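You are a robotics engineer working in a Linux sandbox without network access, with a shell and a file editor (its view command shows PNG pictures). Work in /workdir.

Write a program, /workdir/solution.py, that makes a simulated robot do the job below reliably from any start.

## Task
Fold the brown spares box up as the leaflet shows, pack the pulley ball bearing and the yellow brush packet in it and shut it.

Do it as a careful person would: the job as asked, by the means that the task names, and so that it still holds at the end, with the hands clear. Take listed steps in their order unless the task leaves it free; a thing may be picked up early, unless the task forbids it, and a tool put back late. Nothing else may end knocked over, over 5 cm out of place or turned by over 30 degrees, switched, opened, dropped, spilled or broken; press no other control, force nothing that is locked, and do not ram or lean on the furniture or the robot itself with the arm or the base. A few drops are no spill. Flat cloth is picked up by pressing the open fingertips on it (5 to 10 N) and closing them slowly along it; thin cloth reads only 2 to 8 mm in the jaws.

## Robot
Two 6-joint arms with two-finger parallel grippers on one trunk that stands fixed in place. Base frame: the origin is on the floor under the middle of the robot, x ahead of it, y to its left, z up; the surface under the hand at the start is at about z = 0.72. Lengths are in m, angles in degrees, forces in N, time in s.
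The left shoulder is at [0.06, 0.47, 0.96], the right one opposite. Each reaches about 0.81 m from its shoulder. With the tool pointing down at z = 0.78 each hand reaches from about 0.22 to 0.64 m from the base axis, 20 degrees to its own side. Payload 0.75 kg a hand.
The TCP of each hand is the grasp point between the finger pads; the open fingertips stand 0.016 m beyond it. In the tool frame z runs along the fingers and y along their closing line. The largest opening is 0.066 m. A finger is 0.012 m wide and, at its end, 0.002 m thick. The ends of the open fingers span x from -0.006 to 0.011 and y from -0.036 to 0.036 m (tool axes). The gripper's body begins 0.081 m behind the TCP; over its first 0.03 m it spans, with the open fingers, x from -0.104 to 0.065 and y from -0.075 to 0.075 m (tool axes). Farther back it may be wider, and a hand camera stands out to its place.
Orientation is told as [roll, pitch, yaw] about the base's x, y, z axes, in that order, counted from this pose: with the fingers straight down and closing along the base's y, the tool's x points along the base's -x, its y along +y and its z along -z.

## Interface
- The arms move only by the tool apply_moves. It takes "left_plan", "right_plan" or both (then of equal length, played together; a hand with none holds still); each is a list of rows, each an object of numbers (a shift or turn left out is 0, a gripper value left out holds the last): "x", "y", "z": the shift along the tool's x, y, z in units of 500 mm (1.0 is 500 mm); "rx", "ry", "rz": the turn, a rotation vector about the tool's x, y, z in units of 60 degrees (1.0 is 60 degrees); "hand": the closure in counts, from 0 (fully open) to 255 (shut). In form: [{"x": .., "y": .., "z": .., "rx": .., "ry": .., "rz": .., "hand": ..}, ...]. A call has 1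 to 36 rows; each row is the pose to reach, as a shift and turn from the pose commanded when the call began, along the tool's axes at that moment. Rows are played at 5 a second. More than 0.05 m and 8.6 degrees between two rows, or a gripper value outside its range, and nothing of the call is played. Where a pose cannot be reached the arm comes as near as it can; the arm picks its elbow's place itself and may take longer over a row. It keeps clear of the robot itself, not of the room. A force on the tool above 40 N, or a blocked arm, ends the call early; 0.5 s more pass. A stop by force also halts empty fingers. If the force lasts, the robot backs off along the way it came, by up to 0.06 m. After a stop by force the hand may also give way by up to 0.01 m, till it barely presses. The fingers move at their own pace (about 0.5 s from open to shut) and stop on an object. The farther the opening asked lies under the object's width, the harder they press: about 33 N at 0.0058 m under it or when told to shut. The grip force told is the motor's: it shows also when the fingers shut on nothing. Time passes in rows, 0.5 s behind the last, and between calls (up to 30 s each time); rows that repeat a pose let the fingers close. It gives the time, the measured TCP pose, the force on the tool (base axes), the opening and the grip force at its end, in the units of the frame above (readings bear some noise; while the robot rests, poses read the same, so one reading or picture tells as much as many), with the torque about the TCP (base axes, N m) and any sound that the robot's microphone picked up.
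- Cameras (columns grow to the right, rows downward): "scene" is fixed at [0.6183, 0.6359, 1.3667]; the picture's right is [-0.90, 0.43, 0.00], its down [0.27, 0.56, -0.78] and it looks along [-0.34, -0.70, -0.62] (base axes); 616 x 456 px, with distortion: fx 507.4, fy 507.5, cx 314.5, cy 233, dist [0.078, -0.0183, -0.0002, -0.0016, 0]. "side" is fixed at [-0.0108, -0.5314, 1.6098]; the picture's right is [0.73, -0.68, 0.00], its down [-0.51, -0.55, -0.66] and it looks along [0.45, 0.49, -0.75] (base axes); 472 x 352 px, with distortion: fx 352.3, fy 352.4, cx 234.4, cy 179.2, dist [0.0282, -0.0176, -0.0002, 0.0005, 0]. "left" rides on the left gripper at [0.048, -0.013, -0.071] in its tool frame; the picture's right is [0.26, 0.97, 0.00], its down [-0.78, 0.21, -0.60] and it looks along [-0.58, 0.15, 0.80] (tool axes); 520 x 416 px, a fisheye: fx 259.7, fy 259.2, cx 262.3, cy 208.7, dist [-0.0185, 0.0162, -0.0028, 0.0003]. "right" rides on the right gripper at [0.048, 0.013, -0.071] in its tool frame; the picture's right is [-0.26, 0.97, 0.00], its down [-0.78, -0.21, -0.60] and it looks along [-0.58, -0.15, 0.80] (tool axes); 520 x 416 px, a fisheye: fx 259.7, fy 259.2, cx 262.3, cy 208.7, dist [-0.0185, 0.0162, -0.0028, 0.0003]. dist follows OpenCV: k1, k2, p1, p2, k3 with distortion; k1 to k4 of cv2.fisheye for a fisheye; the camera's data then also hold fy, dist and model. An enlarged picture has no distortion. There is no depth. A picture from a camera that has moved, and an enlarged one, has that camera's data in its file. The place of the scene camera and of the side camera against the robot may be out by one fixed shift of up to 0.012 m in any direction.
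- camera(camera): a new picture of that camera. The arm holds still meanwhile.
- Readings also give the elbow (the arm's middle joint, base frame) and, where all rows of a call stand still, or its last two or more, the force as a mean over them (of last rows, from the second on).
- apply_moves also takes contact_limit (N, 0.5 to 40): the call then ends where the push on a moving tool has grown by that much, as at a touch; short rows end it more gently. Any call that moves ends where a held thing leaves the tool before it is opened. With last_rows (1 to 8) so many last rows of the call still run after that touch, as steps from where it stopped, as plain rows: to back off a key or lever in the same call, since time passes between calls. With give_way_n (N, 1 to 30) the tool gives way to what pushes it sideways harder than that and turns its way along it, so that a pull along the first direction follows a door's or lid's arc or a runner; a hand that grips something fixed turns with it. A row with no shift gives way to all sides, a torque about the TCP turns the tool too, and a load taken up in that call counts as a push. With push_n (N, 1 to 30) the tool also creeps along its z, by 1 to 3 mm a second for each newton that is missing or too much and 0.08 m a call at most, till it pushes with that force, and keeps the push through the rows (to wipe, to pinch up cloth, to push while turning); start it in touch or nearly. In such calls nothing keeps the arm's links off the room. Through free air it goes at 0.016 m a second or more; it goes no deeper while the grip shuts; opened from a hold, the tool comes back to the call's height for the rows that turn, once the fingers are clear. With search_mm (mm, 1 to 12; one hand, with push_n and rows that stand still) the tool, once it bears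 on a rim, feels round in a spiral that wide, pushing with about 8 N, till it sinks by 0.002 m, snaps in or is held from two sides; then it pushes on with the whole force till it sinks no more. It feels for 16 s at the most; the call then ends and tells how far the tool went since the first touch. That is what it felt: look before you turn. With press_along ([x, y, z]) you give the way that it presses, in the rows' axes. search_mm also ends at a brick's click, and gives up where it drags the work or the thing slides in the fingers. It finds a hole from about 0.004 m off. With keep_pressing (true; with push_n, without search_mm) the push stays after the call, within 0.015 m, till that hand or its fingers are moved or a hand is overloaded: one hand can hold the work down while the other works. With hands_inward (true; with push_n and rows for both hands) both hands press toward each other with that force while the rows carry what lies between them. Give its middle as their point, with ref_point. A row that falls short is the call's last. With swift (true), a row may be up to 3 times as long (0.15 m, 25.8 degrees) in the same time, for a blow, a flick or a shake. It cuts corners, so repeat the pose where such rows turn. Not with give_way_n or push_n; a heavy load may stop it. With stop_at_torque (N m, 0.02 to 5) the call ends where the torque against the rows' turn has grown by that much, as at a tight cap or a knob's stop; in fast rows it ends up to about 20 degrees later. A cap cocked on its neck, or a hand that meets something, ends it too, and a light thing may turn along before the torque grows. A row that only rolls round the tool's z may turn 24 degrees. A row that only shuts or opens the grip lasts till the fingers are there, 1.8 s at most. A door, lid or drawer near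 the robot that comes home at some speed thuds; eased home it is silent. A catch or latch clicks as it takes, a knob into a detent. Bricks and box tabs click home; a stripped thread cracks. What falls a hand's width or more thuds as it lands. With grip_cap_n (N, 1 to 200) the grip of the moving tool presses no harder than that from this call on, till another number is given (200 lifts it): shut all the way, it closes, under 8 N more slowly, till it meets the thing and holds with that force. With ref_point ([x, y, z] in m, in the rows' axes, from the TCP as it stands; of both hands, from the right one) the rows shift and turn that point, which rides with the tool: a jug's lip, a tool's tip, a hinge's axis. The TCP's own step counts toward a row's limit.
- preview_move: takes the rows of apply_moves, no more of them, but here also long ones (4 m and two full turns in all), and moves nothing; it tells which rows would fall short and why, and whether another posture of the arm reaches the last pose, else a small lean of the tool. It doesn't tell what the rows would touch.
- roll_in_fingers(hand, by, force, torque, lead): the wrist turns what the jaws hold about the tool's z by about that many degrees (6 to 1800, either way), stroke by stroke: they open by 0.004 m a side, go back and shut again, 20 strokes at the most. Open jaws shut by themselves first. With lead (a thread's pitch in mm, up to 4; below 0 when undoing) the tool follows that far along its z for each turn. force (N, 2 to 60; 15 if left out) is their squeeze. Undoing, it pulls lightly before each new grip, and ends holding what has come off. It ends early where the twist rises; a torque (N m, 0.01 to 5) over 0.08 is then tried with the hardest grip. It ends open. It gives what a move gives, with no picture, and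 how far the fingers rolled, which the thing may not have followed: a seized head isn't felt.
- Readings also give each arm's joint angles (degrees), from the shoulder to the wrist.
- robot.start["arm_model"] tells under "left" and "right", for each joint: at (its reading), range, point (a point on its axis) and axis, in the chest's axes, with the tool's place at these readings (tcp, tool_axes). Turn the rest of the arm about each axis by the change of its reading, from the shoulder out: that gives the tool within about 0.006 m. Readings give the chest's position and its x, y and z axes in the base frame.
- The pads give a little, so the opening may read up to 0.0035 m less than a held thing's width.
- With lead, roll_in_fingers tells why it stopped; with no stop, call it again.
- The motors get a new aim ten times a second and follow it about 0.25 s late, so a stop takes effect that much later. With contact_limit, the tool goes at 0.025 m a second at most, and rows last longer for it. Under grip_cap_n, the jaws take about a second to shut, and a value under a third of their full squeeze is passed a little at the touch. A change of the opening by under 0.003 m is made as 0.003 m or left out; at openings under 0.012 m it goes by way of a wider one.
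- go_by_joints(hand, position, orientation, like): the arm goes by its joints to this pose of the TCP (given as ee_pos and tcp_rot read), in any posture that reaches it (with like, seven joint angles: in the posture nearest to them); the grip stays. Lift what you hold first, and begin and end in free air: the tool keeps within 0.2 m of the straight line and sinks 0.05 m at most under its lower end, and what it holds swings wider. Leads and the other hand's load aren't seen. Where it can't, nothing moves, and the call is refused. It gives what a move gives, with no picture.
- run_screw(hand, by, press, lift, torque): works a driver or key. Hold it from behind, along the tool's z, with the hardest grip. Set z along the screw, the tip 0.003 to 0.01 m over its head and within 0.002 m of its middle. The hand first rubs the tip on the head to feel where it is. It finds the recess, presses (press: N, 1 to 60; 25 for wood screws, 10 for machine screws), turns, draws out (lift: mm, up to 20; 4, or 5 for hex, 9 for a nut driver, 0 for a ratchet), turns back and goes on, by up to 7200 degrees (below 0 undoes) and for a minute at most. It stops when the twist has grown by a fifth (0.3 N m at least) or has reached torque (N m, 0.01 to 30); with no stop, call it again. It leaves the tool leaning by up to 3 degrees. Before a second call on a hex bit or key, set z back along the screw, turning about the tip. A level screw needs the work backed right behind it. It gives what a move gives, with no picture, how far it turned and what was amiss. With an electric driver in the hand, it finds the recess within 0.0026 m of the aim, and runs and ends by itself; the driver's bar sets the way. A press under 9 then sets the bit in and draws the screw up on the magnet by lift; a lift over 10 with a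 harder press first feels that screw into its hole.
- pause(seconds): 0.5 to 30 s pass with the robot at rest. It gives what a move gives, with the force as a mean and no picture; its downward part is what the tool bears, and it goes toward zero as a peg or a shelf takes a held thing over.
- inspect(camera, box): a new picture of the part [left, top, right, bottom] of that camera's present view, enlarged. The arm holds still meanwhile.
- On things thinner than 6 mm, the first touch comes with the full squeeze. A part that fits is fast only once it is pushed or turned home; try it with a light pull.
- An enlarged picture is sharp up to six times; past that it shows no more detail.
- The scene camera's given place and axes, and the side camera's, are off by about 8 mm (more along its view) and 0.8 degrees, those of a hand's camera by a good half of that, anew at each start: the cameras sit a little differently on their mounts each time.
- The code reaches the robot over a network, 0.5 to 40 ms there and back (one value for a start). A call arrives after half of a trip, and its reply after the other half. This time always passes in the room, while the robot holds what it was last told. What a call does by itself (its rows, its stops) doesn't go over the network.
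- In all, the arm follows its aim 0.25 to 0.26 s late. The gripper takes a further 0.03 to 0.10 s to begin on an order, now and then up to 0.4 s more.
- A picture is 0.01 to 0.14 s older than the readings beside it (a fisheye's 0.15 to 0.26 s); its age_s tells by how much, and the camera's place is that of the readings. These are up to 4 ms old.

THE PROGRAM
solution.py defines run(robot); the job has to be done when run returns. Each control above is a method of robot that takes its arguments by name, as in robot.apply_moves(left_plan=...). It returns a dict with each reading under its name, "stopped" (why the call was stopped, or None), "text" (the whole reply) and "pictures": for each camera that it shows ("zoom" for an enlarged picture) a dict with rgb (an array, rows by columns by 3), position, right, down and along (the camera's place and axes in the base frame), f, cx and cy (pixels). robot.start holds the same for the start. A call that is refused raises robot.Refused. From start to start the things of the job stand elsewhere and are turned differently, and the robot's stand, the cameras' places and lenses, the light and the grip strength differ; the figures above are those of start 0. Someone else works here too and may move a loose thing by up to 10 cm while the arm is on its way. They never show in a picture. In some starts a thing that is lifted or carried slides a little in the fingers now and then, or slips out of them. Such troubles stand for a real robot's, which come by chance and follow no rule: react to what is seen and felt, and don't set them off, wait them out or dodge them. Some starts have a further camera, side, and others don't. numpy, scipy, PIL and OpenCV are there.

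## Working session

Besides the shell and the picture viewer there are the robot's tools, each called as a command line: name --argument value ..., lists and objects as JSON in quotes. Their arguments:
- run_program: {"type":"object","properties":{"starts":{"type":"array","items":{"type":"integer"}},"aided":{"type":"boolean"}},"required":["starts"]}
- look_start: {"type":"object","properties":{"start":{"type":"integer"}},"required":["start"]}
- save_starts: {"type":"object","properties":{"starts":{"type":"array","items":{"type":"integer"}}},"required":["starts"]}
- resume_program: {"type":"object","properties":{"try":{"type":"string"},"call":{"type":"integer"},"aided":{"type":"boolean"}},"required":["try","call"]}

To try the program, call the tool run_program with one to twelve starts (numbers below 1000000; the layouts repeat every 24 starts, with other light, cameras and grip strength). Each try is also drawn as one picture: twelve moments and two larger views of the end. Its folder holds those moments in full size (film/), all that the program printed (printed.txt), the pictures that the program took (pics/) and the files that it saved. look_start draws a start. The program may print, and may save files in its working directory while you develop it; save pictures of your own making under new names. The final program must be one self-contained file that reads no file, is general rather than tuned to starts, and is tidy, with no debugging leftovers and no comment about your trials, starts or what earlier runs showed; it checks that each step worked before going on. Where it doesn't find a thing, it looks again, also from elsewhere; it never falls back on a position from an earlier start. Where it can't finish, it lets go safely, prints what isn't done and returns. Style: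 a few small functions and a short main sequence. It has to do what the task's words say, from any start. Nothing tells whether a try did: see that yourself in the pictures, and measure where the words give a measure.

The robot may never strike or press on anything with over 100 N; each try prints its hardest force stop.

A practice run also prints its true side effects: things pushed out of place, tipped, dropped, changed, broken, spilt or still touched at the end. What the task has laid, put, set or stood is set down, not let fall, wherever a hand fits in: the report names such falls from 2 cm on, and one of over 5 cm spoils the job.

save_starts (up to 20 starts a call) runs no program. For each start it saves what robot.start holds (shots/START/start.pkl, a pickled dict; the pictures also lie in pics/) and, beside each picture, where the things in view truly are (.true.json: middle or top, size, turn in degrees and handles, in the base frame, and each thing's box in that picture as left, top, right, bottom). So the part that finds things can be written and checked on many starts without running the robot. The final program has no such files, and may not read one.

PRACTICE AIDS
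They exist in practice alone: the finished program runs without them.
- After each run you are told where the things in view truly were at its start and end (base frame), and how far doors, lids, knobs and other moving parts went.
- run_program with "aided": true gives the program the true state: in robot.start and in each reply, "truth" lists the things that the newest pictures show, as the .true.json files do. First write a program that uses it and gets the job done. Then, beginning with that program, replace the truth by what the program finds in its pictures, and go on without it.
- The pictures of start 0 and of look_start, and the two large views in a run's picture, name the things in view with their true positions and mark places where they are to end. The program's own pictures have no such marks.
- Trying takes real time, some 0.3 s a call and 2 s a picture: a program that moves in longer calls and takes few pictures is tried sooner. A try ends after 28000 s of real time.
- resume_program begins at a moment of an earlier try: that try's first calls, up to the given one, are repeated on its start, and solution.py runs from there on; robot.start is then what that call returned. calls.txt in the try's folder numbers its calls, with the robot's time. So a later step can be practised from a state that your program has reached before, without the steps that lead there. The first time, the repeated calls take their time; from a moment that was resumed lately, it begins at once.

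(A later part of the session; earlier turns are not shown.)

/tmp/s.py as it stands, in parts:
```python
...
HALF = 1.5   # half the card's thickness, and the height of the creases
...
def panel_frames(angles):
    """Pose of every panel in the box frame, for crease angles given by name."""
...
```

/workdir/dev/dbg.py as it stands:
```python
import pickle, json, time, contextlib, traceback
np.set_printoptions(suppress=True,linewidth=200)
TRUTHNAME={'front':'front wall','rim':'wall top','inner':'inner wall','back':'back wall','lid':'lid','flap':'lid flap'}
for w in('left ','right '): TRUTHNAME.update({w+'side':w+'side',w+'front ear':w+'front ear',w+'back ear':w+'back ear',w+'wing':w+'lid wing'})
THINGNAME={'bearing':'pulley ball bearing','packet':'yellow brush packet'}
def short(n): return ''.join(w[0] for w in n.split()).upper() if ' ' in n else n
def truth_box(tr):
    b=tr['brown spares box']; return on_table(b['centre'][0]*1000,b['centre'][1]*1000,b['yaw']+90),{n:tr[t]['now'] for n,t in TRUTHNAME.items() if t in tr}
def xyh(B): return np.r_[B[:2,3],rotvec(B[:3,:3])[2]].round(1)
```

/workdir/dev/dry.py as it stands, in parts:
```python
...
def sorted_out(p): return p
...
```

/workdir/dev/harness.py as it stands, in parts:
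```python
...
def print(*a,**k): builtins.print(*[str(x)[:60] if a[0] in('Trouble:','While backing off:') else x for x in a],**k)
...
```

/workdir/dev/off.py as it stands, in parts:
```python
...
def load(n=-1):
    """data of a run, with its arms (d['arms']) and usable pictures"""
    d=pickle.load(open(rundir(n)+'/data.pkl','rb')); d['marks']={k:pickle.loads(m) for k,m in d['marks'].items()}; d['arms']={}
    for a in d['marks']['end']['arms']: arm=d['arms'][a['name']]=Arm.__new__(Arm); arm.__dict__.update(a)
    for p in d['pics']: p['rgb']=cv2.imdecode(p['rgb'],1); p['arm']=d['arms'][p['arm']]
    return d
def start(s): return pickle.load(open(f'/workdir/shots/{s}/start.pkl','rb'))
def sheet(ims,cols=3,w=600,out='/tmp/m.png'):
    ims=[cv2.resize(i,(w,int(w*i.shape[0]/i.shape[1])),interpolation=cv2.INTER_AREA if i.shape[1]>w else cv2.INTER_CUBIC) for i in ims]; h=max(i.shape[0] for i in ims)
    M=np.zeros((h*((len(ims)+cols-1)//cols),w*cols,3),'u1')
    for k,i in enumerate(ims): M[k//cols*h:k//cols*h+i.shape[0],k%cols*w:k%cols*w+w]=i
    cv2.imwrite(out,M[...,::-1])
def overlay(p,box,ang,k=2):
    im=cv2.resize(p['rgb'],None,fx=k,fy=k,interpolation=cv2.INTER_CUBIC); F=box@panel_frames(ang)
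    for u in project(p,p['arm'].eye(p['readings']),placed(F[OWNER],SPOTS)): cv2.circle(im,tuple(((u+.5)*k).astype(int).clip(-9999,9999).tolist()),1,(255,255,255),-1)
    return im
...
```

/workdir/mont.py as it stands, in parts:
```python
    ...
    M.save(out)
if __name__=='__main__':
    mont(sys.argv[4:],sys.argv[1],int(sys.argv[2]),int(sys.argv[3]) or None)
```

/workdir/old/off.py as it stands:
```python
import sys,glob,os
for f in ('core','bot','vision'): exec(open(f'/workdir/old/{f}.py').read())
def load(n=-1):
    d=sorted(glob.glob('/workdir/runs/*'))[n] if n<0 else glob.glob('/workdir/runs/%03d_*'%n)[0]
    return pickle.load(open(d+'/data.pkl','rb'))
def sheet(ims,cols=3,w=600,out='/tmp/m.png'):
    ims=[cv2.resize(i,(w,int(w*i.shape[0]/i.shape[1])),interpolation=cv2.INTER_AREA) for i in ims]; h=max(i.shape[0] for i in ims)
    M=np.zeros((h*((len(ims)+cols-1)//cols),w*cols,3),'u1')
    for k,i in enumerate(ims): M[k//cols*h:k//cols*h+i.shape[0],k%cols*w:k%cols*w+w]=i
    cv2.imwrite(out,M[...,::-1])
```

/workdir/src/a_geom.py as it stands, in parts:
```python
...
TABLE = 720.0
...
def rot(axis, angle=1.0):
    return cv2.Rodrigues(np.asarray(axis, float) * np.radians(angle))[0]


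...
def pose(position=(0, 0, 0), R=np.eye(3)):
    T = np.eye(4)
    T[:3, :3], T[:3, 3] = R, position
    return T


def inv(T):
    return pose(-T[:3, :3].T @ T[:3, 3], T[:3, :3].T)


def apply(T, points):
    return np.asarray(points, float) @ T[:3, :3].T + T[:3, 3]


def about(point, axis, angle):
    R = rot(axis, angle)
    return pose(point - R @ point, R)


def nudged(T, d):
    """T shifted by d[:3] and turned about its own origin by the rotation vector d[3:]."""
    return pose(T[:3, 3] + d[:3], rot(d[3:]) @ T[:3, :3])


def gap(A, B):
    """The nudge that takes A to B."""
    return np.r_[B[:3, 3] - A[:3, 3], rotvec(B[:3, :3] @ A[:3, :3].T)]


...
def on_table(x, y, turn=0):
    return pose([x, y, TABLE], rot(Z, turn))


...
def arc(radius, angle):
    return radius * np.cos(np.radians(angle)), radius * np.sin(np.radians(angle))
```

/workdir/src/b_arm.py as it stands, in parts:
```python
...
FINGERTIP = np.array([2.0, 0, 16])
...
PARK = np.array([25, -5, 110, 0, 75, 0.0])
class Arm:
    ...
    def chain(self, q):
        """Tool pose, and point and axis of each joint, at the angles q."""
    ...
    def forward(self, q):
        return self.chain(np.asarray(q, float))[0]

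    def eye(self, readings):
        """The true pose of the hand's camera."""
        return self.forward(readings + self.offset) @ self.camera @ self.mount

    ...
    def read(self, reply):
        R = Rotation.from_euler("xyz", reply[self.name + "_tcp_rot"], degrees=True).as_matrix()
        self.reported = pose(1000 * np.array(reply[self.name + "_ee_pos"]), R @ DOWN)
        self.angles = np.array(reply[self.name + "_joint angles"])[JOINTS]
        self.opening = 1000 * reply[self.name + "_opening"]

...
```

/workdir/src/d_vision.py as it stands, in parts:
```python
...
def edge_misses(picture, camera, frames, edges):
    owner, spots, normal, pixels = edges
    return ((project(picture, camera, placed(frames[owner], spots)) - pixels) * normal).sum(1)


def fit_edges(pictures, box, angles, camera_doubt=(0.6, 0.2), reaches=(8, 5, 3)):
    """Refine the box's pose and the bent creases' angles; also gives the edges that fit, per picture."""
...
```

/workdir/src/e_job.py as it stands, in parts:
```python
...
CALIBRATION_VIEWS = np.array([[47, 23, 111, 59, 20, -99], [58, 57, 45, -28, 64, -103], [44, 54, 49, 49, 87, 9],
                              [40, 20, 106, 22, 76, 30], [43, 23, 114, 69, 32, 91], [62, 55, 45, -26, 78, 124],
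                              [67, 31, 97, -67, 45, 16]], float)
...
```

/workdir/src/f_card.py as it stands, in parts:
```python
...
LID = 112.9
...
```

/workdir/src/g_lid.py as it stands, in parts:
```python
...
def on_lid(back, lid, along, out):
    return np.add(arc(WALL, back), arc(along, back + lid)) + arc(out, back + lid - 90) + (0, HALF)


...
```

```bash
cd /workdir && cat > /tmp/v.py <<'E'
exec(open('/workdir/dev/off.py').read())
d=load('075_start70'); ims=[]
box=d['marks'][0]['job']['box']
for p in d['pics'][:14]: ims.append(overlay(p,box,{}))
sheet(ims[:12],4,500)
for a in d['arms'].values(): print(a.name,a.offset.round(2),gap(np.eye(4),a.mount).round(2))
for s in(56,50,66):
    for a in load('075_start%d'%s)['arms'].values(): print(s,a.name,a.offset.round(2),gap(np.eye(4),a.mount).round(2))
E
python /tmp/v.py
```

```text
left [-3.56  0.03 -0.29  8.02  0.59 -1.43] [ 1.23  2.29  1.48 -0.19 -0.27 -0.13]
right [-1.84 -0.33  0.39  4.45 -1.13 -0.1 ] [-2.72  2.45 -7.18 -0.51 -0.02  0.04]
56 left [-0.34 -0.07 -0.1   1.88 -0.93 -1.15] [-0.92  4.25 -9.43  0.31  0.24  0.29]
56 right [ 0.26  0.34 -0.19 -2.77  0.79  1.5 ] [ 3.45  9.02  2.02 -0.01  0.24  0.19]
50 left [ 0.13  0.12 -0.19 -0.26 -0.18 -3.73] [ 3.7  -1.4   2.67  0.74 -0.28 -0.03]
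50 right [-0.62  0.21 -0.52  1.42  0.79  2.06] [-0.21  2.21 -7.42 -0.23  0.    0.15]
66 left [-0.14  0.14 -0.34  0.73 -2.04 -2.07] [-3.13 -3.19 -1.43 -0.17 -0.16  0.11]
66 right [-0.63 -0.08 -0.13  1.26 -1.24 -1.97] [ 1.77 -1.13  1.08  0.38  0.07 -0.13]
```

View /tmp/m.png

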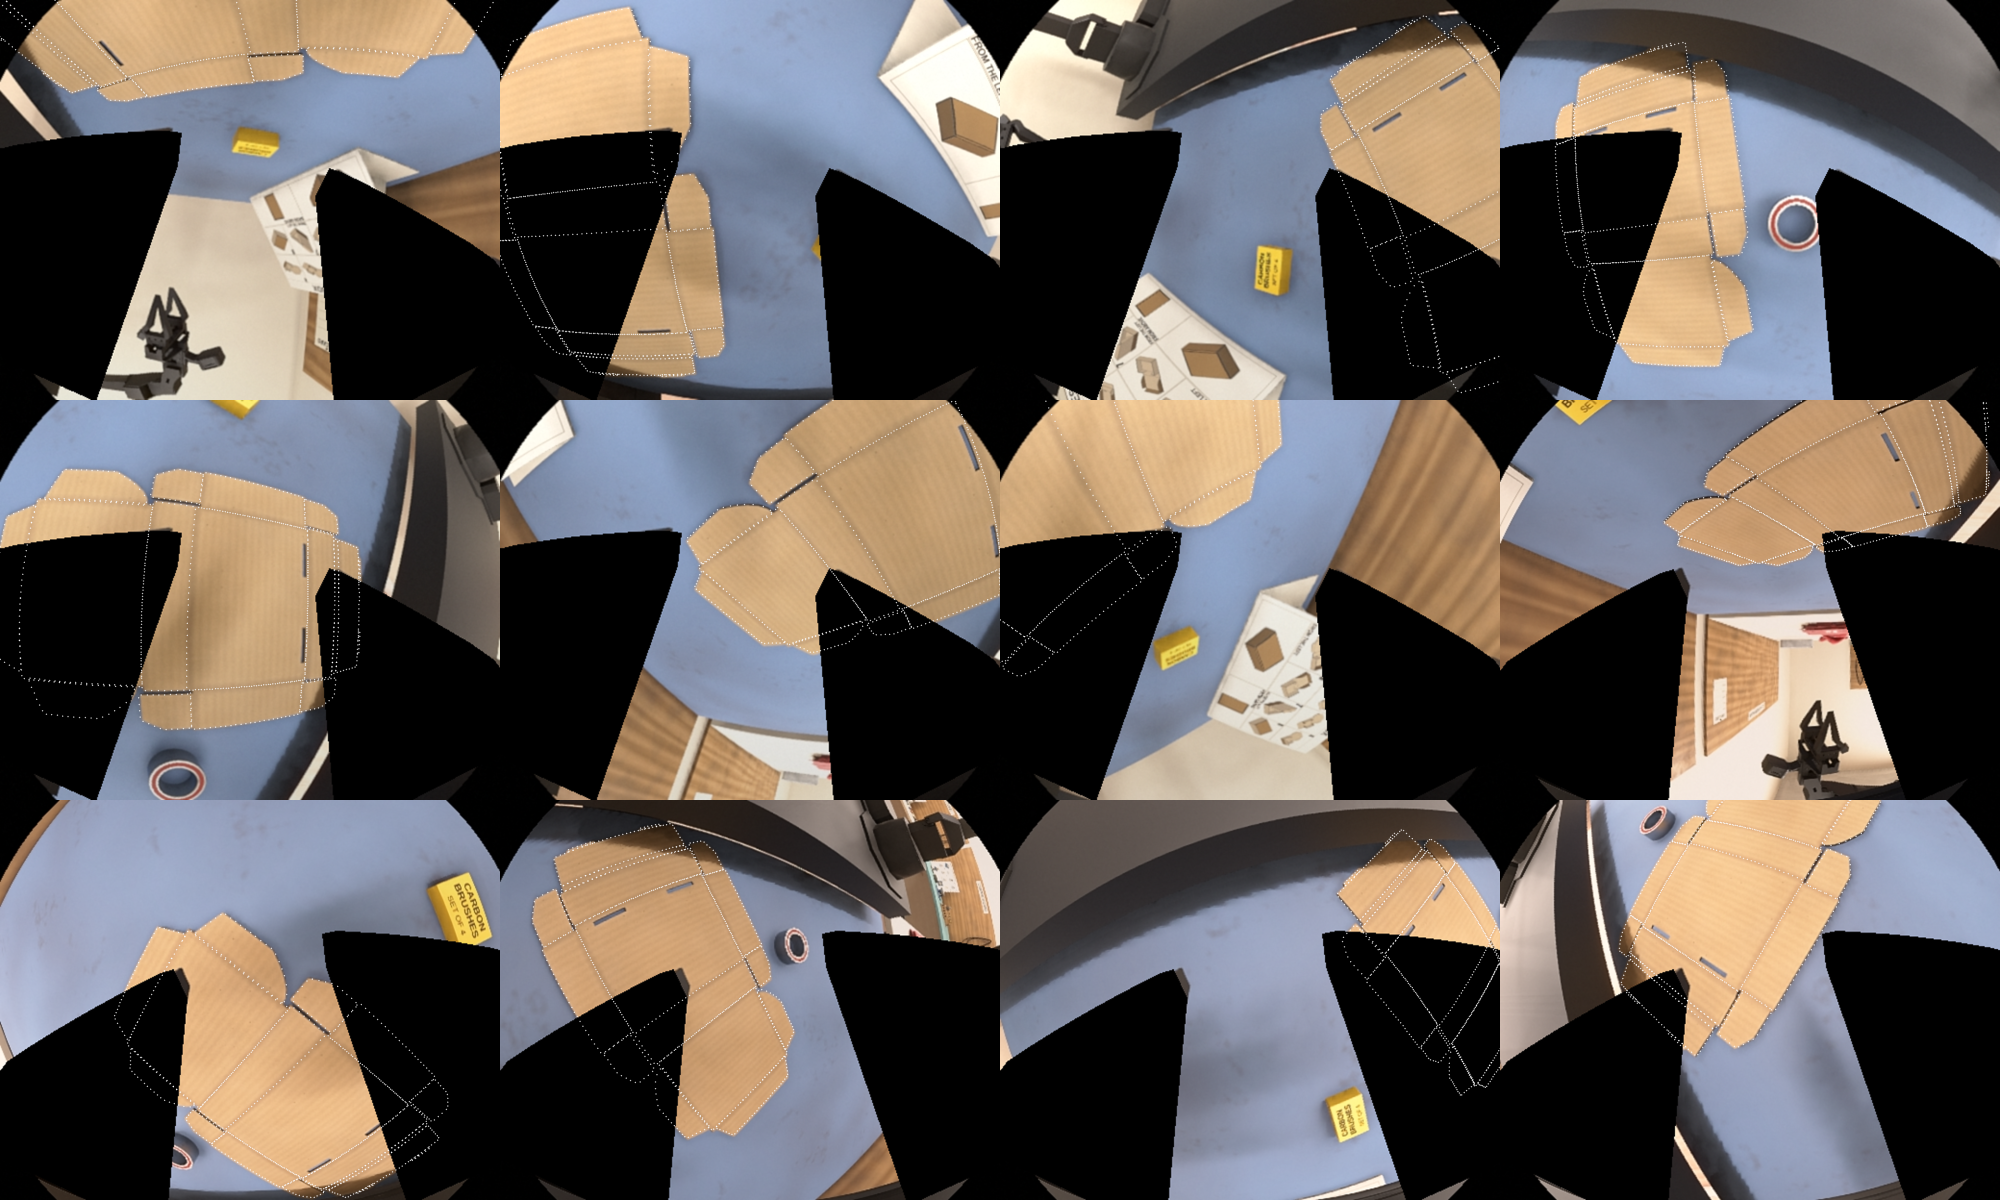

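```bash
cd /workdir && cat > /tmp/v.py <<'E'
exec(open('/workdir/dev/off.py').read())
rows=[]
for r in sorted(glob.glob('/workdir/runs/0[67][0256]_*/data.pkl')):
    d=pickle.load(open(r,'rb'))
    if 0 not in d['marks']: continue
    s=int(r.split('start')[1].split('/')[0]); m=pickle.loads(d['marks'][0])
    rows.append((s%24,s,' | '.join(' '.join('%4.1f'%v for v in a['offset']) for a in m['arms'])))
for r in sorted(rows): print('%2d %2d'%r[:2],r[2])
E
python /tmp/v.py
```

```text
 0 24  0.1 -0.0 -0.0  0.4 -0.1 -1.5 | -0.4 -0.1  0.1  0.9  0.8 -3.2
 0 48  0.0  0.1 -0.0  0.3 -0.1 -1.6 | -0.6 -0.2  0.2  0.8  0.8 -2.9
 1 25 -0.1  0.4 -0.8 -0.2  1.0 -2.0 | -0.8 -0.2 -0.4  3.2 -0.1  1.2
 1 49 -0.1  0.3 -0.7 -0.1  0.9 -1.8 | -0.7 -0.2 -0.4  3.2 -0.1  1.9
 2 26 -0.0  0.1 -0.1 -0.2 -0.2 -3.9 | -0.6  0.2 -0.5  1.4  0.8  2.4
 2 50  0.1  0.1 -0.2 -0.3 -0.2 -3.7 | -0.6  0.2 -0.5  1.4  0.8  2.1
 3 27  0.8  0.1  0.0 -1.9  0.3 -0.2 |  0.9  0.2 -0.3 -3.4  0.9  2.1
 3 51  0.6  0.0  0.0 -1.9  0.3 -0.6 |  1.1  0.2 -0.3 -3.4  0.9  2.5
 4 28  0.7  0.6 -0.9 -2.7  1.7  0.1 | -0.6 -0.1 -0.1  2.4  0.2 -1.5
 4 52  1.0  0.7 -1.1 -2.8  1.7  0.7 | -0.7 -0.0 -0.2  2.4  0.2 -1.1
 5 29 -0.3 -0.2  0.1  3.2 -1.2 -2.7 |  0.4 -0.1  0.2 -3.7  2.4  3.5
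 5 53 -0.3 -0.2  0.1  3.2 -1.2 -2.6 |  0.2  0.0  0.2 -3.7  2.5  3.3
 6 30 -1.0 -0.2  0.2  1.0  1.3  1.7 |  0.0  0.0 -0.4  1.8 -0.5  1.9
 6 54 -0.9 -0.1  0.1  1.1  1.3  1.3 | -0.0  0.1 -0.5  1.7 -0.4  1.4
 7 31  0.9  0.3 -0.2 -1.3 -0.4 -2.4 | -0.7  0.1  0.1 -0.1  2.7  1.5
 7 55  0.9  0.2 -0.0 -1.3 -0.4 -2.3 | -0.7  0.0  0.3  0.0  2.7  1.1
 8 32 -0.2 -0.1 -0.1  2.0 -1.0 -1.3 |  0.2  0.4 -0.2 -2.8  0.8  1.8
 8 56 -0.3 -0.1 -0.1  1.9 -0.9 -1.1 |  0.3  0.3 -0.2 -2.8  0.8  1.5
 9 33  0.2  0.2 -0.4 -0.0  0.5 -0.7 | -1.0 -0.3  0.2  2.2  0.9  0.6
 9 57  0.2  0.2 -0.4 -0.0  0.5 -0.6 | -1.1 -0.3  0.3  2.2  0.9  0.3
10 34  1.8  0.7 -0.4 -3.9 -2.2 -2.5 | -1.0 -0.0  0.0  1.3  1.6  5.9
10 58  1.9  0.6 -0.4 -3.9 -2.2 -2.4 | -1.2 -0.1  0.1  1.2  1.6  5.8
11 35 -0.4 -0.1 -0.6  3.5 -2.0  1.9 | -0.2 -0.2  0.0 -0.8 -0.2  0.2
11 59 -0.4 -0.1 -0.6  3.5 -2.0  1.0 | -0.1 -0.3  0.1 -0.7 -0.2  0.9
12 36  0.2  0.1 -0.0 -0.5 -1.7 -2.0 | -0.3 -0.3 -0.0  0.9 -0.8 -0.1
12 60  0.3  0.0 -0.0 -0.5 -1.7 -2.1 | -0.3 -0.2 -0.1  1.0 -0.9  0.1
13 37  0.5  0.3 -0.1 -1.0  0.6  4.7 | -1.0 -0.2 -0.0  1.9  2.5 -3.3
13 61  0.4  0.2 -0.1 -1.0  0.6  4.7 | -0.8 -0.2 -0.1  1.8  2.4 -3.2
14 38 -1.7 -0.1 -0.4  4.0  0.8 -2.6 |  0.5  0.2 -0.5 -0.5 -1.4 -0.4
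15 39 -0.6  0.0  0.2 -0.0  1.4 -4.3 | -0.6 -0.0 -0.0  2.2  0.0  3.2
15 63 -0.7 -0.0  0.2  0.0  1.4 -3.6 | -0.5 -0.1  0.0  2.2  0.0  3.5
16 40 -0.5  0.1  0.1  2.1 -0.5 -0.1 |  0.2  0.4 -0.2 -2.7  1.2  0.1
17 41 -0.8  0.1 -0.4  3.0 -0.6  0.3 |  0.2  0.1 -0.2 -1.4 -0.2 -0.7
17 65 -0.8  0.1 -0.4  3.0 -0.7  0.5 |  0.1  0.1 -0.1 -1.4 -0.2 -0.6
18 42 -0.1  0.1 -0.3  0.7 -2.0 -2.4 | -0.8 -0.2  0.1  1.3 -1.2 -1.4
18 66 -0.1  0.1 -0.3  0.7 -2.0 -2.1 | -0.6 -0.1 -0.1  1.3 -1.2 -2.0
19 43 -0.2  0.2 -0.3  1.2 -0.3 -0.8 |  0.9  0.1 -0.1 -4.1  0.9 -1.8
19 67 -0.1  0.2 -0.4  1.3 -0.3 -0.9 |  1.0  0.1 -0.1 -4.1  0.9 -1.8
20 44 -0.8  0.0 -0.1  2.3 -0.7  0.1 | -1.4  0.1 -0.4  3.3  0.5 -1.5
21 45 -0.0  0.3  0.2 -3.0  0.7  0.1 | -0.4 -0.2 -0.3  3.3 -1.3 -2.6
21 69  0.0  0.3  0.1 -3.0  0.8  0.1 | -0.5 -0.1 -0.3  3.3 -1.3 -2.5
22 46 -3.4 -0.0 -0.3  8.0  0.6 -1.4 | -1.8 -0.2  0.2  4.5 -1.1  0.3
22 70 -3.6  0.0 -0.3  8.0  0.6 -1.4 | -1.8 -0.3  0.4  4.4 -1.1 -0.1
23 47 -0.0  0.5 -0.9  0.3  1.5  0.2 | -0.8  0.0  0.2  1.0  1.0 -0.9
```

```bash
cd /workdir && cat > dev/cal.py <<'E'
exec(open('/workdir/dev/off.py').read())
def shots_of(d):
    raw=[p for p in d['pics'] if p['n']<=46][:14]; box=d['marks'][0]['job']['box']; shots=[]
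    for p in raw:
        p=sorted_out(p); [e]=fit_edges([p],box,{},camera_doubt=(12,4),reaches=(6,4,3))[2]
        if len(e[0])>40: shots.append((p,e))
    return shots,box
def cal(arms,shots,box,dq,w=4):
    doubt=np.r_[np.tile([*dq,4,4,4,.6,.6,.6],2),30,30,10]; flat=panel_frames({})
    def install(x):
        d=x*doubt
        for arm,part in zip(arms,(d[:12],d[12:24])): arm.offset,arm.mount=part[:6],nudged(np.eye(4),part[6:])
        return nudged(box,np.r_[d[24:26],0,0,0,d[26]])
    def misses(x):
        B=inv(install(x)); return [edge_misses(p,B@p['arm'].eye(p['readings']),flat,e) for p,e in shots]
    x=least_squares(lambda x:np.concatenate([m*w/np.sqrt(len(m)) for m in misses(x)]+[x]),np.zeros(len(doubt)),method='lm',xtol=1e-4,ftol=1e-4).x
    mf=[np.sqrt(np.mean(m**2)) for m in misses(x)]; return install(x),mf
if __name__=='__main__':
  for r in sys.argv[1:]:
    d=load(r); shots,box=shots_of(d); arms=list(d['arms'].values()); T=truth_box(d['pics'][0]['truth'])[0]
    for dq,w in(([1,1,1,2.5,2.5,2.5],4),([3,1,1,6,4,4],4),([3,1,1,6,4,4],12)):
        B,mf=cal(arms,shots,box,dq,w)
        print(r,w,(xyh(B)-xyh(T)).round(1),'%.2f'%np.mean(mf),np.round(mf,1))
        for a in arms: print('    ',a.offset.round(1),gap(np.eye(4),a.mount).round(1))
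E
python dev/cal.py 075_start70 075_start66 075_start56
```

```text
075_start70 4 [ 5.7  1.3 -0.4] 0.61 [0.5 0.8 0.9 0.7 0.9 0.3 0.4 0.5 0.8 0.5 0.5 0.5 0.7]
     [-3.6  0.  -0.3  8.   0.6 -1.4] [ 1.2  2.3  1.5 -0.2 -0.3 -0.1]
     [-1.8 -0.3  0.4  4.4 -1.1 -0.1] [-2.7  2.5 -7.2 -0.5 -0.   0. ]
075_start70 4 [ 5.8  1.4 -0.4] 0.61 [0.6 0.8 0.9 0.7 0.9 0.3 0.4 0.5 0.8 0.5 0.5 0.5 0.7]
     [-3.6  0.  -0.3  8.   0.6 -1.5] [ 1.2  2.2  1.5 -0.2 -0.2 -0.2]
     [-1.8 -0.3  0.4  4.4 -1.1 -0.1] [-2.7  2.4 -7.1 -0.5 -0.   0. ]
075_start70 12 [ 5.8  1.3 -0.4] 0.61 [0.5 0.8 0.9 0.7 0.9 0.3 0.3 0.5 0.9 0.5 0.5 0.5 0.7]
     [-3.6  0.  -0.3  8.   0.6 -1.5] [ 1.2  2.3  1.5 -0.2 -0.2 -0.2]
     [-1.8 -0.3  0.4  4.4 -1.1 -0.1] [-2.8  2.4 -7.2 -0.5 -0.   0.1]
075_start66 4 [ 7.6 -0.3 -0.1] 0.26 [0.2 0.2 0.3 0.3 0.3 0.2 0.3 0.3 0.3 0.2 0.2 0.3]
     [-0.1  0.1 -0.3  0.7 -2.  -2.1] [-3.1 -3.2 -1.4 -0.2 -0.2  0.1]
     [-0.6 -0.1 -0.1  1.3 -1.2 -2. ] [ 1.8 -1.1  1.1  0.4  0.1 -0.1]
075_start66 4 [ 7.6 -0.3 -0.1] 0.26 [0.2 0.2 0.3 0.3 0.3 0.2 0.3 0.3 0.3 0.2 0.2 0.3]
     [-0.1  0.1 -0.3  0.7 -2.  -2.1] [-3.2 -3.2 -1.4 -0.2 -0.1  0.1]
     [-0.6 -0.1 -0.1  1.3 -1.2 -2. ] [ 1.8 -1.1  1.1  0.4  0.  -0.1]
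075_start66 12 [ 7.7 -0.3 -0.1] 0.26 [0.2 0.2 0.3 0.3 0.3 0.2 0.3 0.3 0.3 0.2 0.2 0.3]
     [-0.1  0.1 -0.3  0.7 -2.  -2.1] [-3.2 -3.3 -1.4 -0.2 -0.1  0.1]
     [-0.6 -0.1 -0.1  1.3 -1.2 -2. ] [ 1.9 -1.1  1.1  0.4  0.  -0.1]
075_start56 4 [ 0.9 -2.6 -0.7] 0.39 [0.3 0.3 0.3 0.2 0.2 0.2 0.3 0.5 0.6 0.6 0.6 0.3 0.7 0.4]
     [-0.3 -0.1 -0.1  1.9 -0.9 -1.1] [-0.9  4.2 -9.4  0.3  0.2  0.3]
     [ 0.3  0.3 -0.2 -2.8  0.8  1.5] [ 3.4  9.   2.  -0.   0.2  0.2]
075_start56 4 [ 0.9 -2.6 -0.7] 0.39 [0.3 0.3 0.3 0.2 0.2 0.2 0.3 0.5 0.6 0.6 0.6 0.3 0.7 0.4]
     [-0.3 -0.1 -0.1  1.9 -0.9 -1.2] [-1.   4.2 -9.4  0.3  0.3  0.3]
     [ 0.3  0.3 -0.2 -2.8  0.8  1.5] [ 3.4  9.   2.  -0.   0.3  0.2]
075_start56 12 [ 0.8 -2.5 -0.7] 0.39 [0.3 0.3 0.3 0.2 0.2 0.2 0.3 0.5 0.5 0.6 0.6 0.3 0.7 0.4]
     [-0.3 -0.1 -0.1  1.9 -0.9 -1.2] [-1.1  4.4 -9.6  0.3  0.3  0.3]
     [ 0.3  0.4 -0.2 -2.8  0.8  1.5] [3.4 9.3 2.  0.  0.3 0.2]
```

```bash
cd /workdir && cat > /tmp/v.py <<'E'
exec(open('/workdir/dev/off.py').read())
rows={}
for r in sorted(glob.glob('/workdir/runs/0[67][0256]_*/data.pkl')):
    d=pickle.load(open(r,'rb'))
    if 0 not in d['marks']: continue
    s=int(r.split('start')[1].split('/')[0]); m=pickle.loads(d['marks'][0])
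    rows.setdefault(s%24,{})[s]=np.array([gap(np.eye(4),a['mount']) for a in m['arms']])
A=np.concatenate([list(v.values())[0] for v in rows.values() if len(v)>1]); B=np.concatenate([list(v.values())[1] for v in rows.values() if len(v)>1])
print('mean',np.r_[A,B].mean(0).round(2),'sd',np.r_[A,B].std(0).round(2),'corr',[round(np.corrcoef(A[:,k],B[:,k])[0,1],2) for k in range(6)])
print(rows[22],rows[8])
E
python /tmp/v.py
cat > dev/cal2.py <<'E'
__name__='x'
exec(open('/workdir/dev/cal.py').read())
def fk(arm,q,P):
    """P: dict of extra parameters"""
    q0=q; q=q+P['off']
    if 'gain' in P: q=q+P['gain']*(q0-np.array([50,35,85,0,50,0]))/100
    if 'sag' in P or 'play' in P:
        T,pts,ax=arm.chain(q); com=apply(T,[0,0,-110]); tq=np.cross(ax,com-pts)@-Z
        if 'sag' in P: q=q+P['sag']*tq/np.array([1,400,400,100,100,100])
        if 'play' in P: q=q+P['play']*np.tanh(tq/5)
    if 'dir' in P: q=q+P['dir']*P['_dir']
    T=np.eye(4)
    if 'base' in P: T=about(arm.points[0],P['base'][3:],1); T[:3,3]+=P['base'][:3]
    for k,(point,axis,turn) in enumerate(zip(arm.points,arm.axes,q-arm.zero)):
        if 'link' in P: point=point+P['link'][3*k:3*k+3]
        if 'twist' in P: axis=rot(P['twist'][3*k:3*k+3])@axis
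        T=T@about(point,axis,turn)
    return T@arm.tool
SIZES=dict(off=[3,1,1,6,4,4],mount=[4,4,4,.6,.6,.6],gain=[2]*6,sag=[1]*6,play=[.5]*6,dir=[.5]*6,base=[5,5,5,1,1,1],link=[2]*18,twist=[.5]*18,lens=[.01,2,2])
def cal2(arms,shots,box,fam):
    fam=['off','mount']+fam; sz=[len(SIZES[f]) for f in fam]; doubt=np.r_[np.tile(np.concatenate([SIZES[f] for f in fam]),2),30,30,10]; flat=panel_frames({}); n=sum(sz)
    def state(x):
        d=x*doubt; return {a.name:dict(zip(fam,np.split(d[k*n:k*n+n],np.cumsum(sz)[:-1]))) for k,a in enumerate(arms)},nudged(box,np.r_[d[-3:-1],0,0,0,d[-1]])
    def misses(x):
        S,B=state(x); B=inv(B); out=[]
        for p,e in shots:
            P=S[p['arm'].name]; P['_dir']=p['dir']; pp=p
            if 'lens' in P: l=P['lens']; pp=dict(p,f=p['f']*(1+l[0]),fy=p['fy']*(1+l[0]),cx=p['cx']+l[1],cy=p['cy']+l[2])
            out.append(edge_misses(pp,B@fk(p['arm'],p['readings'],P)@p['arm'].camera@nudged(np.eye(4),P['mount']),flat,e))
        return out
    x=least_squares(lambda x:np.concatenate([m*12/np.sqrt(len(m)) for m in misses(x)]+[x]),np.zeros(len(doubt)),method='lm',xtol=1e-4,ftol=1e-4).x
    return *state(x),[np.sqrt(np.mean(m**2)) for m in misses(x)]
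def prep(r):
    d=load(r); shots,box=shots_of(d); prev=np.r_[[PARK],CALIBRATION_VIEWS]
    for p,_ in shots:
        k=np.abs(CALIBRATION_VIEWS-p['readings']).sum(1).argmin(); p['dir']=np.sign(prev[k+1]-prev[k])
    return d,shots,box,list(d['arms'].values()),truth_box(d['pics'][0]['truth'])[0]
if len(sys.argv)>2 and sys.argv[0].endswith('cal2.py'):
    d,shots,box,arms,T=prep(sys.argv[1])
    for fam in sys.argv[2:]:
        fam=[f for f in fam.split('+') if f!='-']; S,B,mf=cal2(arms,shots,box,fam)
        print(fam,(xyh(B)-xyh(T)).round(1),'%.2f'%np.mean(mf),*[' '.join('%s%s'%(f,S[a][f].round(1)) for f in ['off']+fam if len(S[a][f])<10) for a in S],sep='\n    ' if 0 else ' ')
E
time python dev/cal2.py 075_start70 - gain sag play dir base link twist lens
```

```text
mean [ 0.56  1.   -0.76 -0.08 -0.01  0.03] sd [2.6  2.83 5.76 0.26 0.21 0.18] corr [np.float64(-0.18), np.float64(-0.09), np.float64(0.06), np.float64(-0.25), np.float64(0.17), np.float64(0.31)]
{46: array([[-4.30472567,  2.99849351,  2.71568919, -0.43828664, -0.2136994 ,  0.04146997],
       [-1.3279684 , -1.25502116,  0.28958814,  0.08127641, -0.18059061, -0.08044285]]), 70: array([[ 1.23056509,  2.2920216 ,  1.47670688, -0.19254806, -0.26990414, -0.12825454],
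       [-2.71901396,  2.45431024, -7.1756259 , -0.51187324, -0.02237493,  0.04419096]])} {32: array([[ 2.06476597, -1.15232904,  0.64447242,  0.04151687,  0.16002369,  0.16062494],
       [ 2.42593251, -1.45750448, -0.00168339, -0.37609254, -0.1272352 , -0.02704615]]), 56: array([[-0.91927089,  4.24558609, -9.42988559,  0.30620057,  0.24337053,  0.28681087],
       [ 3.44868527,  9.01637757,  2.0182273 , -0.01327929,  0.23963156,  0.19268534]])}
[] [ 5.8  1.3 -0.4] 0.61 off[-3.6  0.  -0.3  8.   0.6 -1.5] off[-1.8 -0.3  0.4  4.4 -1.1 -0.1]
['gain'] [ 0.5  4.4 -0.1] 0.37 off[-3.5 -1.3  1.5  8.   0.4 -1.2] gain[ 1.1  0.9 -0.7 -0.3 -0.3  0. ] off[-1.2 -0.4  0.6  4.5 -1.3 -0. ] gain[-0.4 -0.5 -0.5  0.1 -0.1  0.1]
['sag'] [ 2.9  2.5 -0.4] 0.42 off[-3.4 -2.   1.5  8.   0.5 -1.4] sag[ 0.   1.1 -1.5  0.5  0.8  0. ] off[-1.5 -1.   0.2  4.4 -1.3  0.1] sag[0.  0.2 1.  0.1 0.3 0. ]
['play'] [ 4.1  2.5 -0.3] 0.55 off[-3.6  1.1  1.4  8.1  0.7 -1.6] play[ 0.  -1.4 -1.3  0.2  0.2  0.2] off[-1.6 -0.2  0.3  4.5 -1.1 -0. ] play[ 0.  -0.   0.1 -0.1  0.   0.1]
['dir'] [ 2.5  3.1 -0.3] 0.35 off[-3.6 -0.7  1.1  8.   0.1 -1.3] dir[ 0.1 -0.1 -0.5 -0.  -0.3 -0.1] off[-1.4 -0.3  0.3  4.5 -1.1 -0.1] dir[-0.1  0.   0.   0.   0.1  0.1]
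['base'] [ 1.5  0.8 -0.2] 0.24 off[-2.6  0.2 -0.2  8.3  0.5 -1. ] base[ 0.3  5.7 -0.7 -0.3 -0.4  0.3] off[-1.1  0.5  0.   4.5 -1.2  0.1] base[-0.2 -5.7 -0.1  0.4 -0.5 -0.1]
['link'] [ 0.9  2.2 -0.2] 0.22 off[-3.2 -0.6  0.2  8.2  0.5 -1.2] off[-1.3 -0.6  0.4  4.5 -1.3 -0. ]
['twist'] [ 8.1  2.5 -0.6] 0.27 off[-4.2  0.3 -0.5  8.1  0.3 -2.5] off[-2.2 -0.2 -0.   4.4 -0.8 -0. ]
['lens'] [ 5.9  1.3 -0.4] 0.58 off[-3.6  0.  -0.3  8.   0.6 -1.3] lens[0.  2.8 0.3] off[-1.9 -0.3  0.4  4.4 -1.1 -0.3] lens[0.  1.9 2.2]
real	0m10.869s
user	0m10.509s
sys	0m0.149s
```

```bash
cd /workdir && cat > /tmp/v.py <<'E'
exec(open('/workdir/dev/off.py').read())
for r in('075_start70','075_start56'):
    d=load(r)
    for a in d['arms'].values():
        G=[]
        for e in d['log'][::3]:
            if 'left_opening' in e: a.read(e); G.append(gap(a.forward(a.angles),a.reported))
        print(r,a.name,np.mean(G,0).round(2),np.std(G,0).round(2),np.abs(G).max(0).round(1))
        if '70' in r: print(a.points.round(1).tolist(),np.round(a.axes,3).tolist())
st=start(22); print(st['arm_model']['left'],st['chest position'],st['chest axes'])
E
python /tmp/v.py; for r in 075_start56 075_start67 075_start59 075_start66 070_start46; do python dev/cal2.py $r - base; done
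```

```text
075_start70 left [ 0.04 -0.14  0.14 -0.   -0.01 -0.  ] [0.28 0.23 0.29 0.05 0.05 0.05] [0.7 0.9 0.9 0.1 0.1 0.1]
[[60.0, 470.1, 911.8], [60.0, 470.1, 959.9], [127.8, 387.3, 1246.4], [254.5, 232.6, 1249.7], [317.9, 155.2, 1251.3], [316.9, 156.3, 1146.5]] [[0.0, 0.0, -1.0], [0.774, 0.634, 0.0], [0.774, 0.634, 0.0], [-0.634, 0.774, -0.016], [0.774, 0.634, -0.001], [0.01, -0.01, 1.0]]
075_start70 right [ 0.02 -0.16 -0.01 -0.    0.01 -0.01] [0.26 0.25 0.31 0.05 0.05 0.06] [0.6 0.8 0.8 0.1 0.1 0.2]
[[60.0, -469.9, 911.9], [60.0, -469.9, 959.9], [142.4, -317.7, 1212.1], [237.0, -143.0, 1234.6], [284.3, -55.6, 1245.8], [283.4, -57.0, 1141.1]] [[0.0, 0.0, 1.0], [-0.879, 0.476, 0.0], [-0.879, 0.476, 0.0], [0.473, 0.874, 0.112], [-0.879, 0.476, 0.001], [-0.009, -0.013, -1.0]]
075_start56 left [-0.13  0.28  0.02 -0.   -0.    0.03] [0.26 0.24 0.29 0.05 0.05 0.05] [0.8 0.9 0.7 0.1 0.1 0.2]
075_start56 right [-0.07  0.27 -0.04 -0.    0.01  0.02] [0.29 0.25 0.3  0.05 0.05 0.05] [0.8 0.9 0.7 0.1 0.1 0.2]
{'at': [36.26, 9.11, 0.0, 89.07, 0.09, 82.74, 36.04], 'range': [[-175.0, 175.0], [-104.0, 70.0], [0.0, 0.0], [2.0, 178.0], [-175.0, 175.0], [-105.0, 126.0], [-175.0, 175.0]], 'point': [[0.06, 0.47, -0.048], [0.06, 0.47, 0.0], [0.06, 0.47, 0.0], [0.1457, 0.4071, 0.2868], [0.3053, 0.29, 0.2584], [0.3851, 0.2315, 0.2441], [0.3837, 0.2323, 0.1394]], 'axis': [[0.0, 0.0, -1.0], [0.5915, 0.8063, 0.0], [0.0, 0.0, 0.0], [0.5915, 0.8063, 0.0], [-0.7981, 0.5855, 0.1422], [0.5913, 0.8064, -0.0015], [0.0137, -0.0081, 0.9999]], 'slides': [False, False, False, False, False, False, False], 'tcp': [0.3825, 0.2331, 0.0444], 'tool_axes': [[-0.9999, 0.0028, 0.0129], [0.0029, 1.0, 0.0081], [-0.0129, 0.0081, -0.9999]]} [0.0002, 0.0, 0.9599] [[1.0, -0.0004, 0.0], [0.0004, 1.0, 0.0], [0.0, 0.0, 1.0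]]
[] [ 0.8 -2.5 -0.7] 0.39 off[-0.3 -0.1 -0.1  1.9 -0.9 -1.2] off[ 0.3  0.4 -0.2 -2.8  0.8  1.5]
['base'] [ 0.5 -3.3 -0.7] 0.25 off[-0.3  0.2 -0.1  1.9 -0.9 -1.2] base[ 0.1 -0.1 -1.9 -0.3 -0.2  0. ] off[ 0.4  0.4 -0.2 -2.5  0.9  1.7] base[-0.1  0.1  1.  -0.5 -0.6  0. ]
[] [-0.1 -2.6 -0.7] 0.44 off[-0.1  0.2 -0.3  1.3 -0.3 -0.9] off[ 1.   0.1 -0.1 -4.1  0.9 -1.8]
['base'] [ 1.3 -2.8 -0.7] 0.29 off[-0.2  0.2 -0.2  1.3 -0.3 -0.9] base[ 0.1 -2.5 -0.8 -0.1 -0.1  0. ] off[ 0.7  0.4 -0.  -4.1  0.8 -1.9] base[-0.2  2.5  1.4  0.1 -0.2  0.1]
[] [ 4.4 -3.7 -1. ] 0.43 off[-0.4 -0.1 -0.6  3.5 -2.   1. ] off[-0.1 -0.3  0.1 -0.7 -0.2  1. ]
['base'] [ 5.5 -4.5 -1. ] 0.28 off[-0.6 -0.4 -0.6  3.2 -2.   0.9] base[ 0.  -1.  -1.4 -0.1  0.7  0.1] off[-0.3 -0.7  0.1 -0.9 -0.2  0.9] base[-0.1  1.   1.1 -0.3  0.5 -0. ]
[] [ 7.7 -0.3 -0.1] 0.26 off[-0.1  0.1 -0.3  0.7 -2.  -2.1] off[-0.6 -0.1 -0.1  1.3 -1.2 -2. ]
['base'] [ 7.3 -0.4 -0.1] 0.24 off[-0.1  0.2 -0.4  0.7 -2.1 -2.1] base[-0.1  0.8 -0.7 -0.2  0.1  0. ] off[-0.5 -0.  -0.2  1.2 -1.3 -2. ] base[ 0.1 -0.8  0.1  0.1  0.1 -0.1]
[] [ 6.8  0.7 -0.5] 0.57 off[-3.5 -0.  -0.3  8.   0.5 -1.4] off[-1.8 -0.2  0.2  4.5 -1.1  0.3]
['base'] [ 3.4  0.2 -0.3] 0.25 off[-2.7 -0.  -0.3  8.2  0.4 -1.1] base[0.3 4.6 2.3 0.  0.1 0.3] off[-1.2  0.8 -0.1  4.5 -1.2  0.5] base[-0.2 -4.6  0.3  0.5 -0.6 -0.1]
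```

```bash
cd /workdir && cat > /tmp/c3.py <<'E'
exec(open('/workdir/dev/cal2.py').read())
R=[prep(r) for r in('075_start70','075_start56','075_start67','075_start59','075_start58','075_start53','070_start44','075_start61')]
e=1e-4
V={'none':None,'tilt':('base',[e,e,e,1,1,e]),'shift':('base',[5,5,5,e,e,e]),'xy':('base',[5,5,e,e,e,e]),'z':('base',[e,e,5,e,e,e]),'base':('base',[5,5,5,1,1,e]),'gain':('gain',[2]*6),'sag':('sag',[1]*6),'dir':('dir',[.5]*6),'link':('link',[2]*18)}
for k in range(6): V['twist%d'%k]=('twist',[e]*3*k+[1]*3+[e]*(15-3*k))
for name,v in V.items():
    if v: SIZES[v[0]]=v[1]
    print('%-7s'%name,np.round(m:=[np.mean(cal2(arms,shots,box,[v[0]] if v else [])[2]) for d,shots,box,arms,T in R],2),'%.3f'%np.mean(m),flush=True)
E
time python /tmp/c3.py
```

```text
none    [0.61 0.39 0.44 0.43 0.34 0.32 0.41 0.34] 0.409
tilt    [0.57 0.27 0.41 0.3  0.29 0.29 0.4  0.29] 0.354
shift   [0.28 0.38 0.29 0.39 0.32 0.31 0.31 0.33] 0.327
xy      [0.28 0.39 0.31 0.39 0.34 0.32 0.32 0.34] 0.335
z       [0.61 0.38 0.42 0.43 0.33 0.32 0.41 0.33] 0.403
base    [0.24 0.25 0.29 0.28 0.27 0.28 0.3  0.28] 0.275
gain    [0.37 0.36 0.3  0.36 0.29 0.25 0.37 0.29] 0.323
sag     [0.42 0.34 0.37 0.38 0.3  0.27 0.39 0.3 ] 0.347
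dir     [0.35 0.34 0.34 0.34 0.3  0.27 0.37 0.3 ] 0.325
link    [0.22 0.32 0.26 0.3  0.27 0.24 0.26 0.27] 0.268
twist0  [0.58 0.35 0.4  0.39 0.33 0.3  0.4  0.31] 0.382
twist1  [0.45 0.3  0.38 0.36 0.32 0.28 0.36 0.28] 0.342
twist2  [0.5  0.33 0.4  0.36 0.32 0.29 0.36 0.3 ] 0.356
twist3  [0.56 0.36 0.42 0.36 0.31 0.31 0.4  0.33] 0.381
twist4  [0.56 0.36 0.42 0.36 0.32 0.3  0.4  0.32] 0.379
twist5  [0.53 0.37 0.44 0.39 0.33 0.31 0.4  0.33] 0.387
real	1m58.436s
user	1m53.491s
sys	0m1.630s
```

```bash
cd /workdir && cat > /tmp/c4.py <<'E'
exec(open('/workdir/dev/cal2.py').read())
e=1e-4; out={}
MODELS={'none':None,'base':[5,5,5,1,1,e],'base3':[4,4,2,.4,.4,e],'noz':[5,5,e,1,1,e]}
runs=[r.split('/')[-1] for r in sorted(glob.glob('/workdir/runs/07[05]_*'))]
for r in runs[int(sys.argv[1])::2]:
    d,shots,box,arms,T=prep(r)
    if 16 not in d['marks']: continue
    L,R=d['arms']['left'],d['arms']['right']
    for name,sz in MODELS.items():
        if sz: SIZES['base']=sz
        S,B,mf=cal2(arms,shots,box,['base'] if sz else []); C=T@inv(B); z={'left':[],'right':[]}; gaps=[]
        tip=lambda a,k: apply(C@fk(a,a.angles,S[a.name]),FINGERTIP+k*a.opening/2*Y)
        for x in d['log']:
            if 'left_opening' not in x or 'goal' not in x: continue
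            for a in arms:
                a.read(x)
                if np.allclose(x['goal'][a.name][1],[0,0,-4]) and 36<a.opening<44: z[a.name].append(min(tip(a,1)[2],tip(a,-1)[2])-TABLE)
            g=x['truth'][1]; b,l,f=g['back'],g['lid'],g['flap']
            if x['n']>d['marks'][16]['n'] and R.opening<3 and 65<f and 143<b+l<158 and len(gaps)<6:
                F=inv(on_table(*x['truth'][0])@pose([61.5,0,0])); h=apply(F,tip(R,0))[::2]; lo=apply(F,tip(L,1))[::2]
                gaps.append((np.dot(h-on_lid(b,l,LID,0),arc(1,b+l+f-90)),np.dot(lo-(0,HALF),arc(1,b-90))))
        out[r,name]=[np.mean(z['left']),np.mean(z['right']),*np.mean(gaps,0),np.mean(gaps,0).sum(),*(xyh(B)-xyh(T))[:2]]
pickle.dump(out,open('/tmp/c4_%s.pkl'%sys.argv[1],'wb'))
E
(python /tmp/c4.py 0 & python /tmp/c4.py 1; wait) 2>&1 | tail -5; python - <<'E'
import pickle,numpy as np
np.set_printoptions(suppress=True,linewidth=200)
o={**pickle.load(open('/tmp/c4_0.pkl','rb')),**pickle.load(open('/tmp/c4_1.pkl','rb'))}
print('zL zR hook backer sum offx offy')
for m in('none','base','base3','noz'):
    A=np.array([v for (r,n),v in sorted(o.items()) if n==m]); print(m,'mean',np.nanmean(A,0).round(1),'sd',np.nanstd(A,0).round(2))
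for r in sorted({r for r,_ in o}): print(r[4:],np.round(o[r,'none'][:5],1),np.round(o[r,'base'][:5],1))
E
```

```text
Traceback (most recent call last):
  File "/tmp/c4.py", line 18, in <module>
    g=x['truth'][1]; b,l,f=g['back'],g['lid'],g['flap']
                                              ~^^^^^^^^
KeyError: 'flap'Traceback (most recent call last):
  File "<stdin>", line 3, in <module>
FileNotFoundError: [Errno 2] No such file or directory: '/tmp/c4_0.pkl'
```

```bash
cd /workdir && sed -i "s/b,l,f=g\['back'\],g\['lid'\],g\['flap'\]/b,l,f=(g.get(k,0) for k in('back','lid','flap'))/" /tmp/c4.py; (python /tmp/c4.py 0 & python /tmp/c4.py 1; wait) 2>&1 | tail -5; cat > /tmp/c5.py <<'E'
import pickle,numpy as np
np.set_printoptions(suppress=True,linewidth=200)
o={**pickle.load(open('/tmp/c4_0.pkl','rb')),**pickle.load(open('/tmp/c4_1.pkl','rb'))}
print('zL zR hook backer sum offx offy')
for m in dict.fromkeys(n for _,n in o):
    A=np.array([v for (r,n),v in sorted(o.items()) if n==m]); print(m,'mean',np.nanmean(A,0).round(1),'sd',np.nanstd(A,0).round(2))
for r in sorted({r for r,_ in o}): print(r[4:],np.round(o[r,'none'][:5],1),np.round(o[r,'base'][:5],1))
E
python /tmp/c5.py
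```

```text
zL zR hook backer sum offx offy
none mean [-0.1  0.8  0.7  1.2  1.9  0.9 -0.1] sd [0.57 0.35 4.36 1.33 3.5  3.24 2.47]
base mean [-0.5  0.9  0.8  1.3  2.2  0.4 -0.3] sd [0.58 0.42 4.1  1.67 2.82 2.95 2.59]
base3 mean [-0.4  0.9  0.9  1.4  2.2  0.4 -0.3] sd [0.54 0.39 4.09 1.68 2.82 2.94 2.58]
noz mean [ 0.1  0.8  0.8  1.4  2.2  0.4 -0.1] sd [0.39 0.39 4.11 1.67 2.85 2.91 2.56]
start44 [0.3 1.  1.4 0.5 1.9] [-0.5  0.9  1.9  1.3  3.2]
start46 [ -0.7  -0.1 -18.1   5.7 -12.4] [  1.2   0.  -17.    7.9  -9.1]
start47 [0.6 1.1 2.6 0.8 3.4] [-0.3  1.6  2.5  1.3  3.8]
start48 [-0.5  1.3  1.5  2.2  3.7] [-0.6  1.   1.9  2.5  4.4]
start49 [0.6 1.1 1.5 0.6 2.1] [-1.1  1.1  1.7  0.5  2.2]
start51 [0.6 1.  3.3 2.9 6.1] [0.1 1.2 2.5 1.5 4. ]
start52 [-0.   0.7  0.2  1.9  2.1] [0.1 0.7 0.1 1.8 2. ]
start54 [ 0.3  1.3  2.  -0.   2. ] [-1.2  1.   1.9 -0.1  1.8]
start57 [ 0.1  0.8 -2.   1.5 -0.5] [-0.2  1.2 -1.3  2.1  0.8]
start65 [0.3 1.  2.7 0.5 3.2] [-0.8  1.   2.8  0.9  3.7]
start69 [-0.8  0.8 -2.4  1.2 -1.2] [-0.1  0.8 -1.9  0.9 -1. ]
start50 [-0.5  1.1  2.5 -0.3  2.2] [-0.8  1.3  2.1 -0.5  1.6]
start53 [0.4 0.7 2.7 1.  3.8] [-0.1  0.5  2.7  1.2  3.9]
start55 [-0.7  0.4  2.3  1.7  4. ] [-0.9  1.3  2.6  2.   4.6]
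start56 [0.3 1.  3.5 0.9 4.4] [-0.7  1.3  2.8  0.8  3.7]
start58 [-1.1  0.6  1.2  2.2  3.5] [-1.5  0.4  1.2  1.7  2.9]
start59 [0.6 1.1 1.2 0.7 2. ] [-1.   1.3  1.1  0.5  1.6]
start61 [-0.3  0.5  1.9  0.8  2.7] [-0.5  0.2  1.9  0.4  2.4]
start63 [-0.2  1.1  3.1  0.6  3.7] [-0.3  1.5  3.3  1.   4.2]
start66 [-0.4  0.5  1.3  1.2  2.4] [-0.7  0.5  1.5  1.4  2.9]
start67 [ 0.1  0.4  2.8 -0.3  2.5] [-0.3  0.6  2.3 -1.3  1. ]
start70 [-1.3  0.4  0.9 -1.  -0. ] [0.3 0.6 2.  1.7 3.7]
```

```bash
cd /workdir && cat > /tmp/t1.py <<'E'
exec(open('/workdir/dev/off.py').read())
for r in sorted(glob.glob('/workdir/runs/%s_*'%sys.argv[1])):
    d=pickle.load(open(r+'/data.pkl','rb'))
    if 16 not in d['marks']: continue
    m=pickle.loads(d['marks'][16]); out=[]; last=None
    for e in d['log']:
        if e['n']>m['n'] and 'goal' in e and 'left_opening' in e:
            f=np.linalg.norm(e['goal']['right'][1]); a=e['truth'][1]; b,l,fl=a['back'],a['lid'],a['flap']
            if 5.8<f and e['right_opening']<.003 and b+l>140 and fl>60 and e['goal']['left'][1][2]>-2:
                ed=on_lid(b,l,LID,0)+arc(31,b+l+fl); out.append('%.1f:%.0f/%.0f'%(f,b,fl)); last=ed
            elif out: break
    print(r[-7:],*out[-9:],'edge',np.round(last))
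E
python /tmp/t1.py 075; python /tmp/t1.py 070
```

```text
AttributeError: 'NoneType' object has no attribute 'rint'

The above exception was the direct cause of the following exception:

Traceback (most recent call last):
  File "/tmp/t1.py", line 12, in <module>
    print(r[-7:],*out[-9:],'edge',np.round(last))
                                  ~~~~~~~~^^^^^^
TypeError: loop of ufunc does not support argument 0 of type NoneType which has no callable rint method
AttributeError: 'NoneType' object has no attribute 'rint'

The above exception was the direct cause of the following exception:

Traceback (most recent call last):
  File "/tmp/t1.py", line 12, in <module>
    print(r[-7:],*out[-9:],'edge',np.round(last))
                                  ~~~~~~~~^^^^^^
TypeError: loop of ufunc does not support argument 0 of type NoneType which has no callable rint method
```

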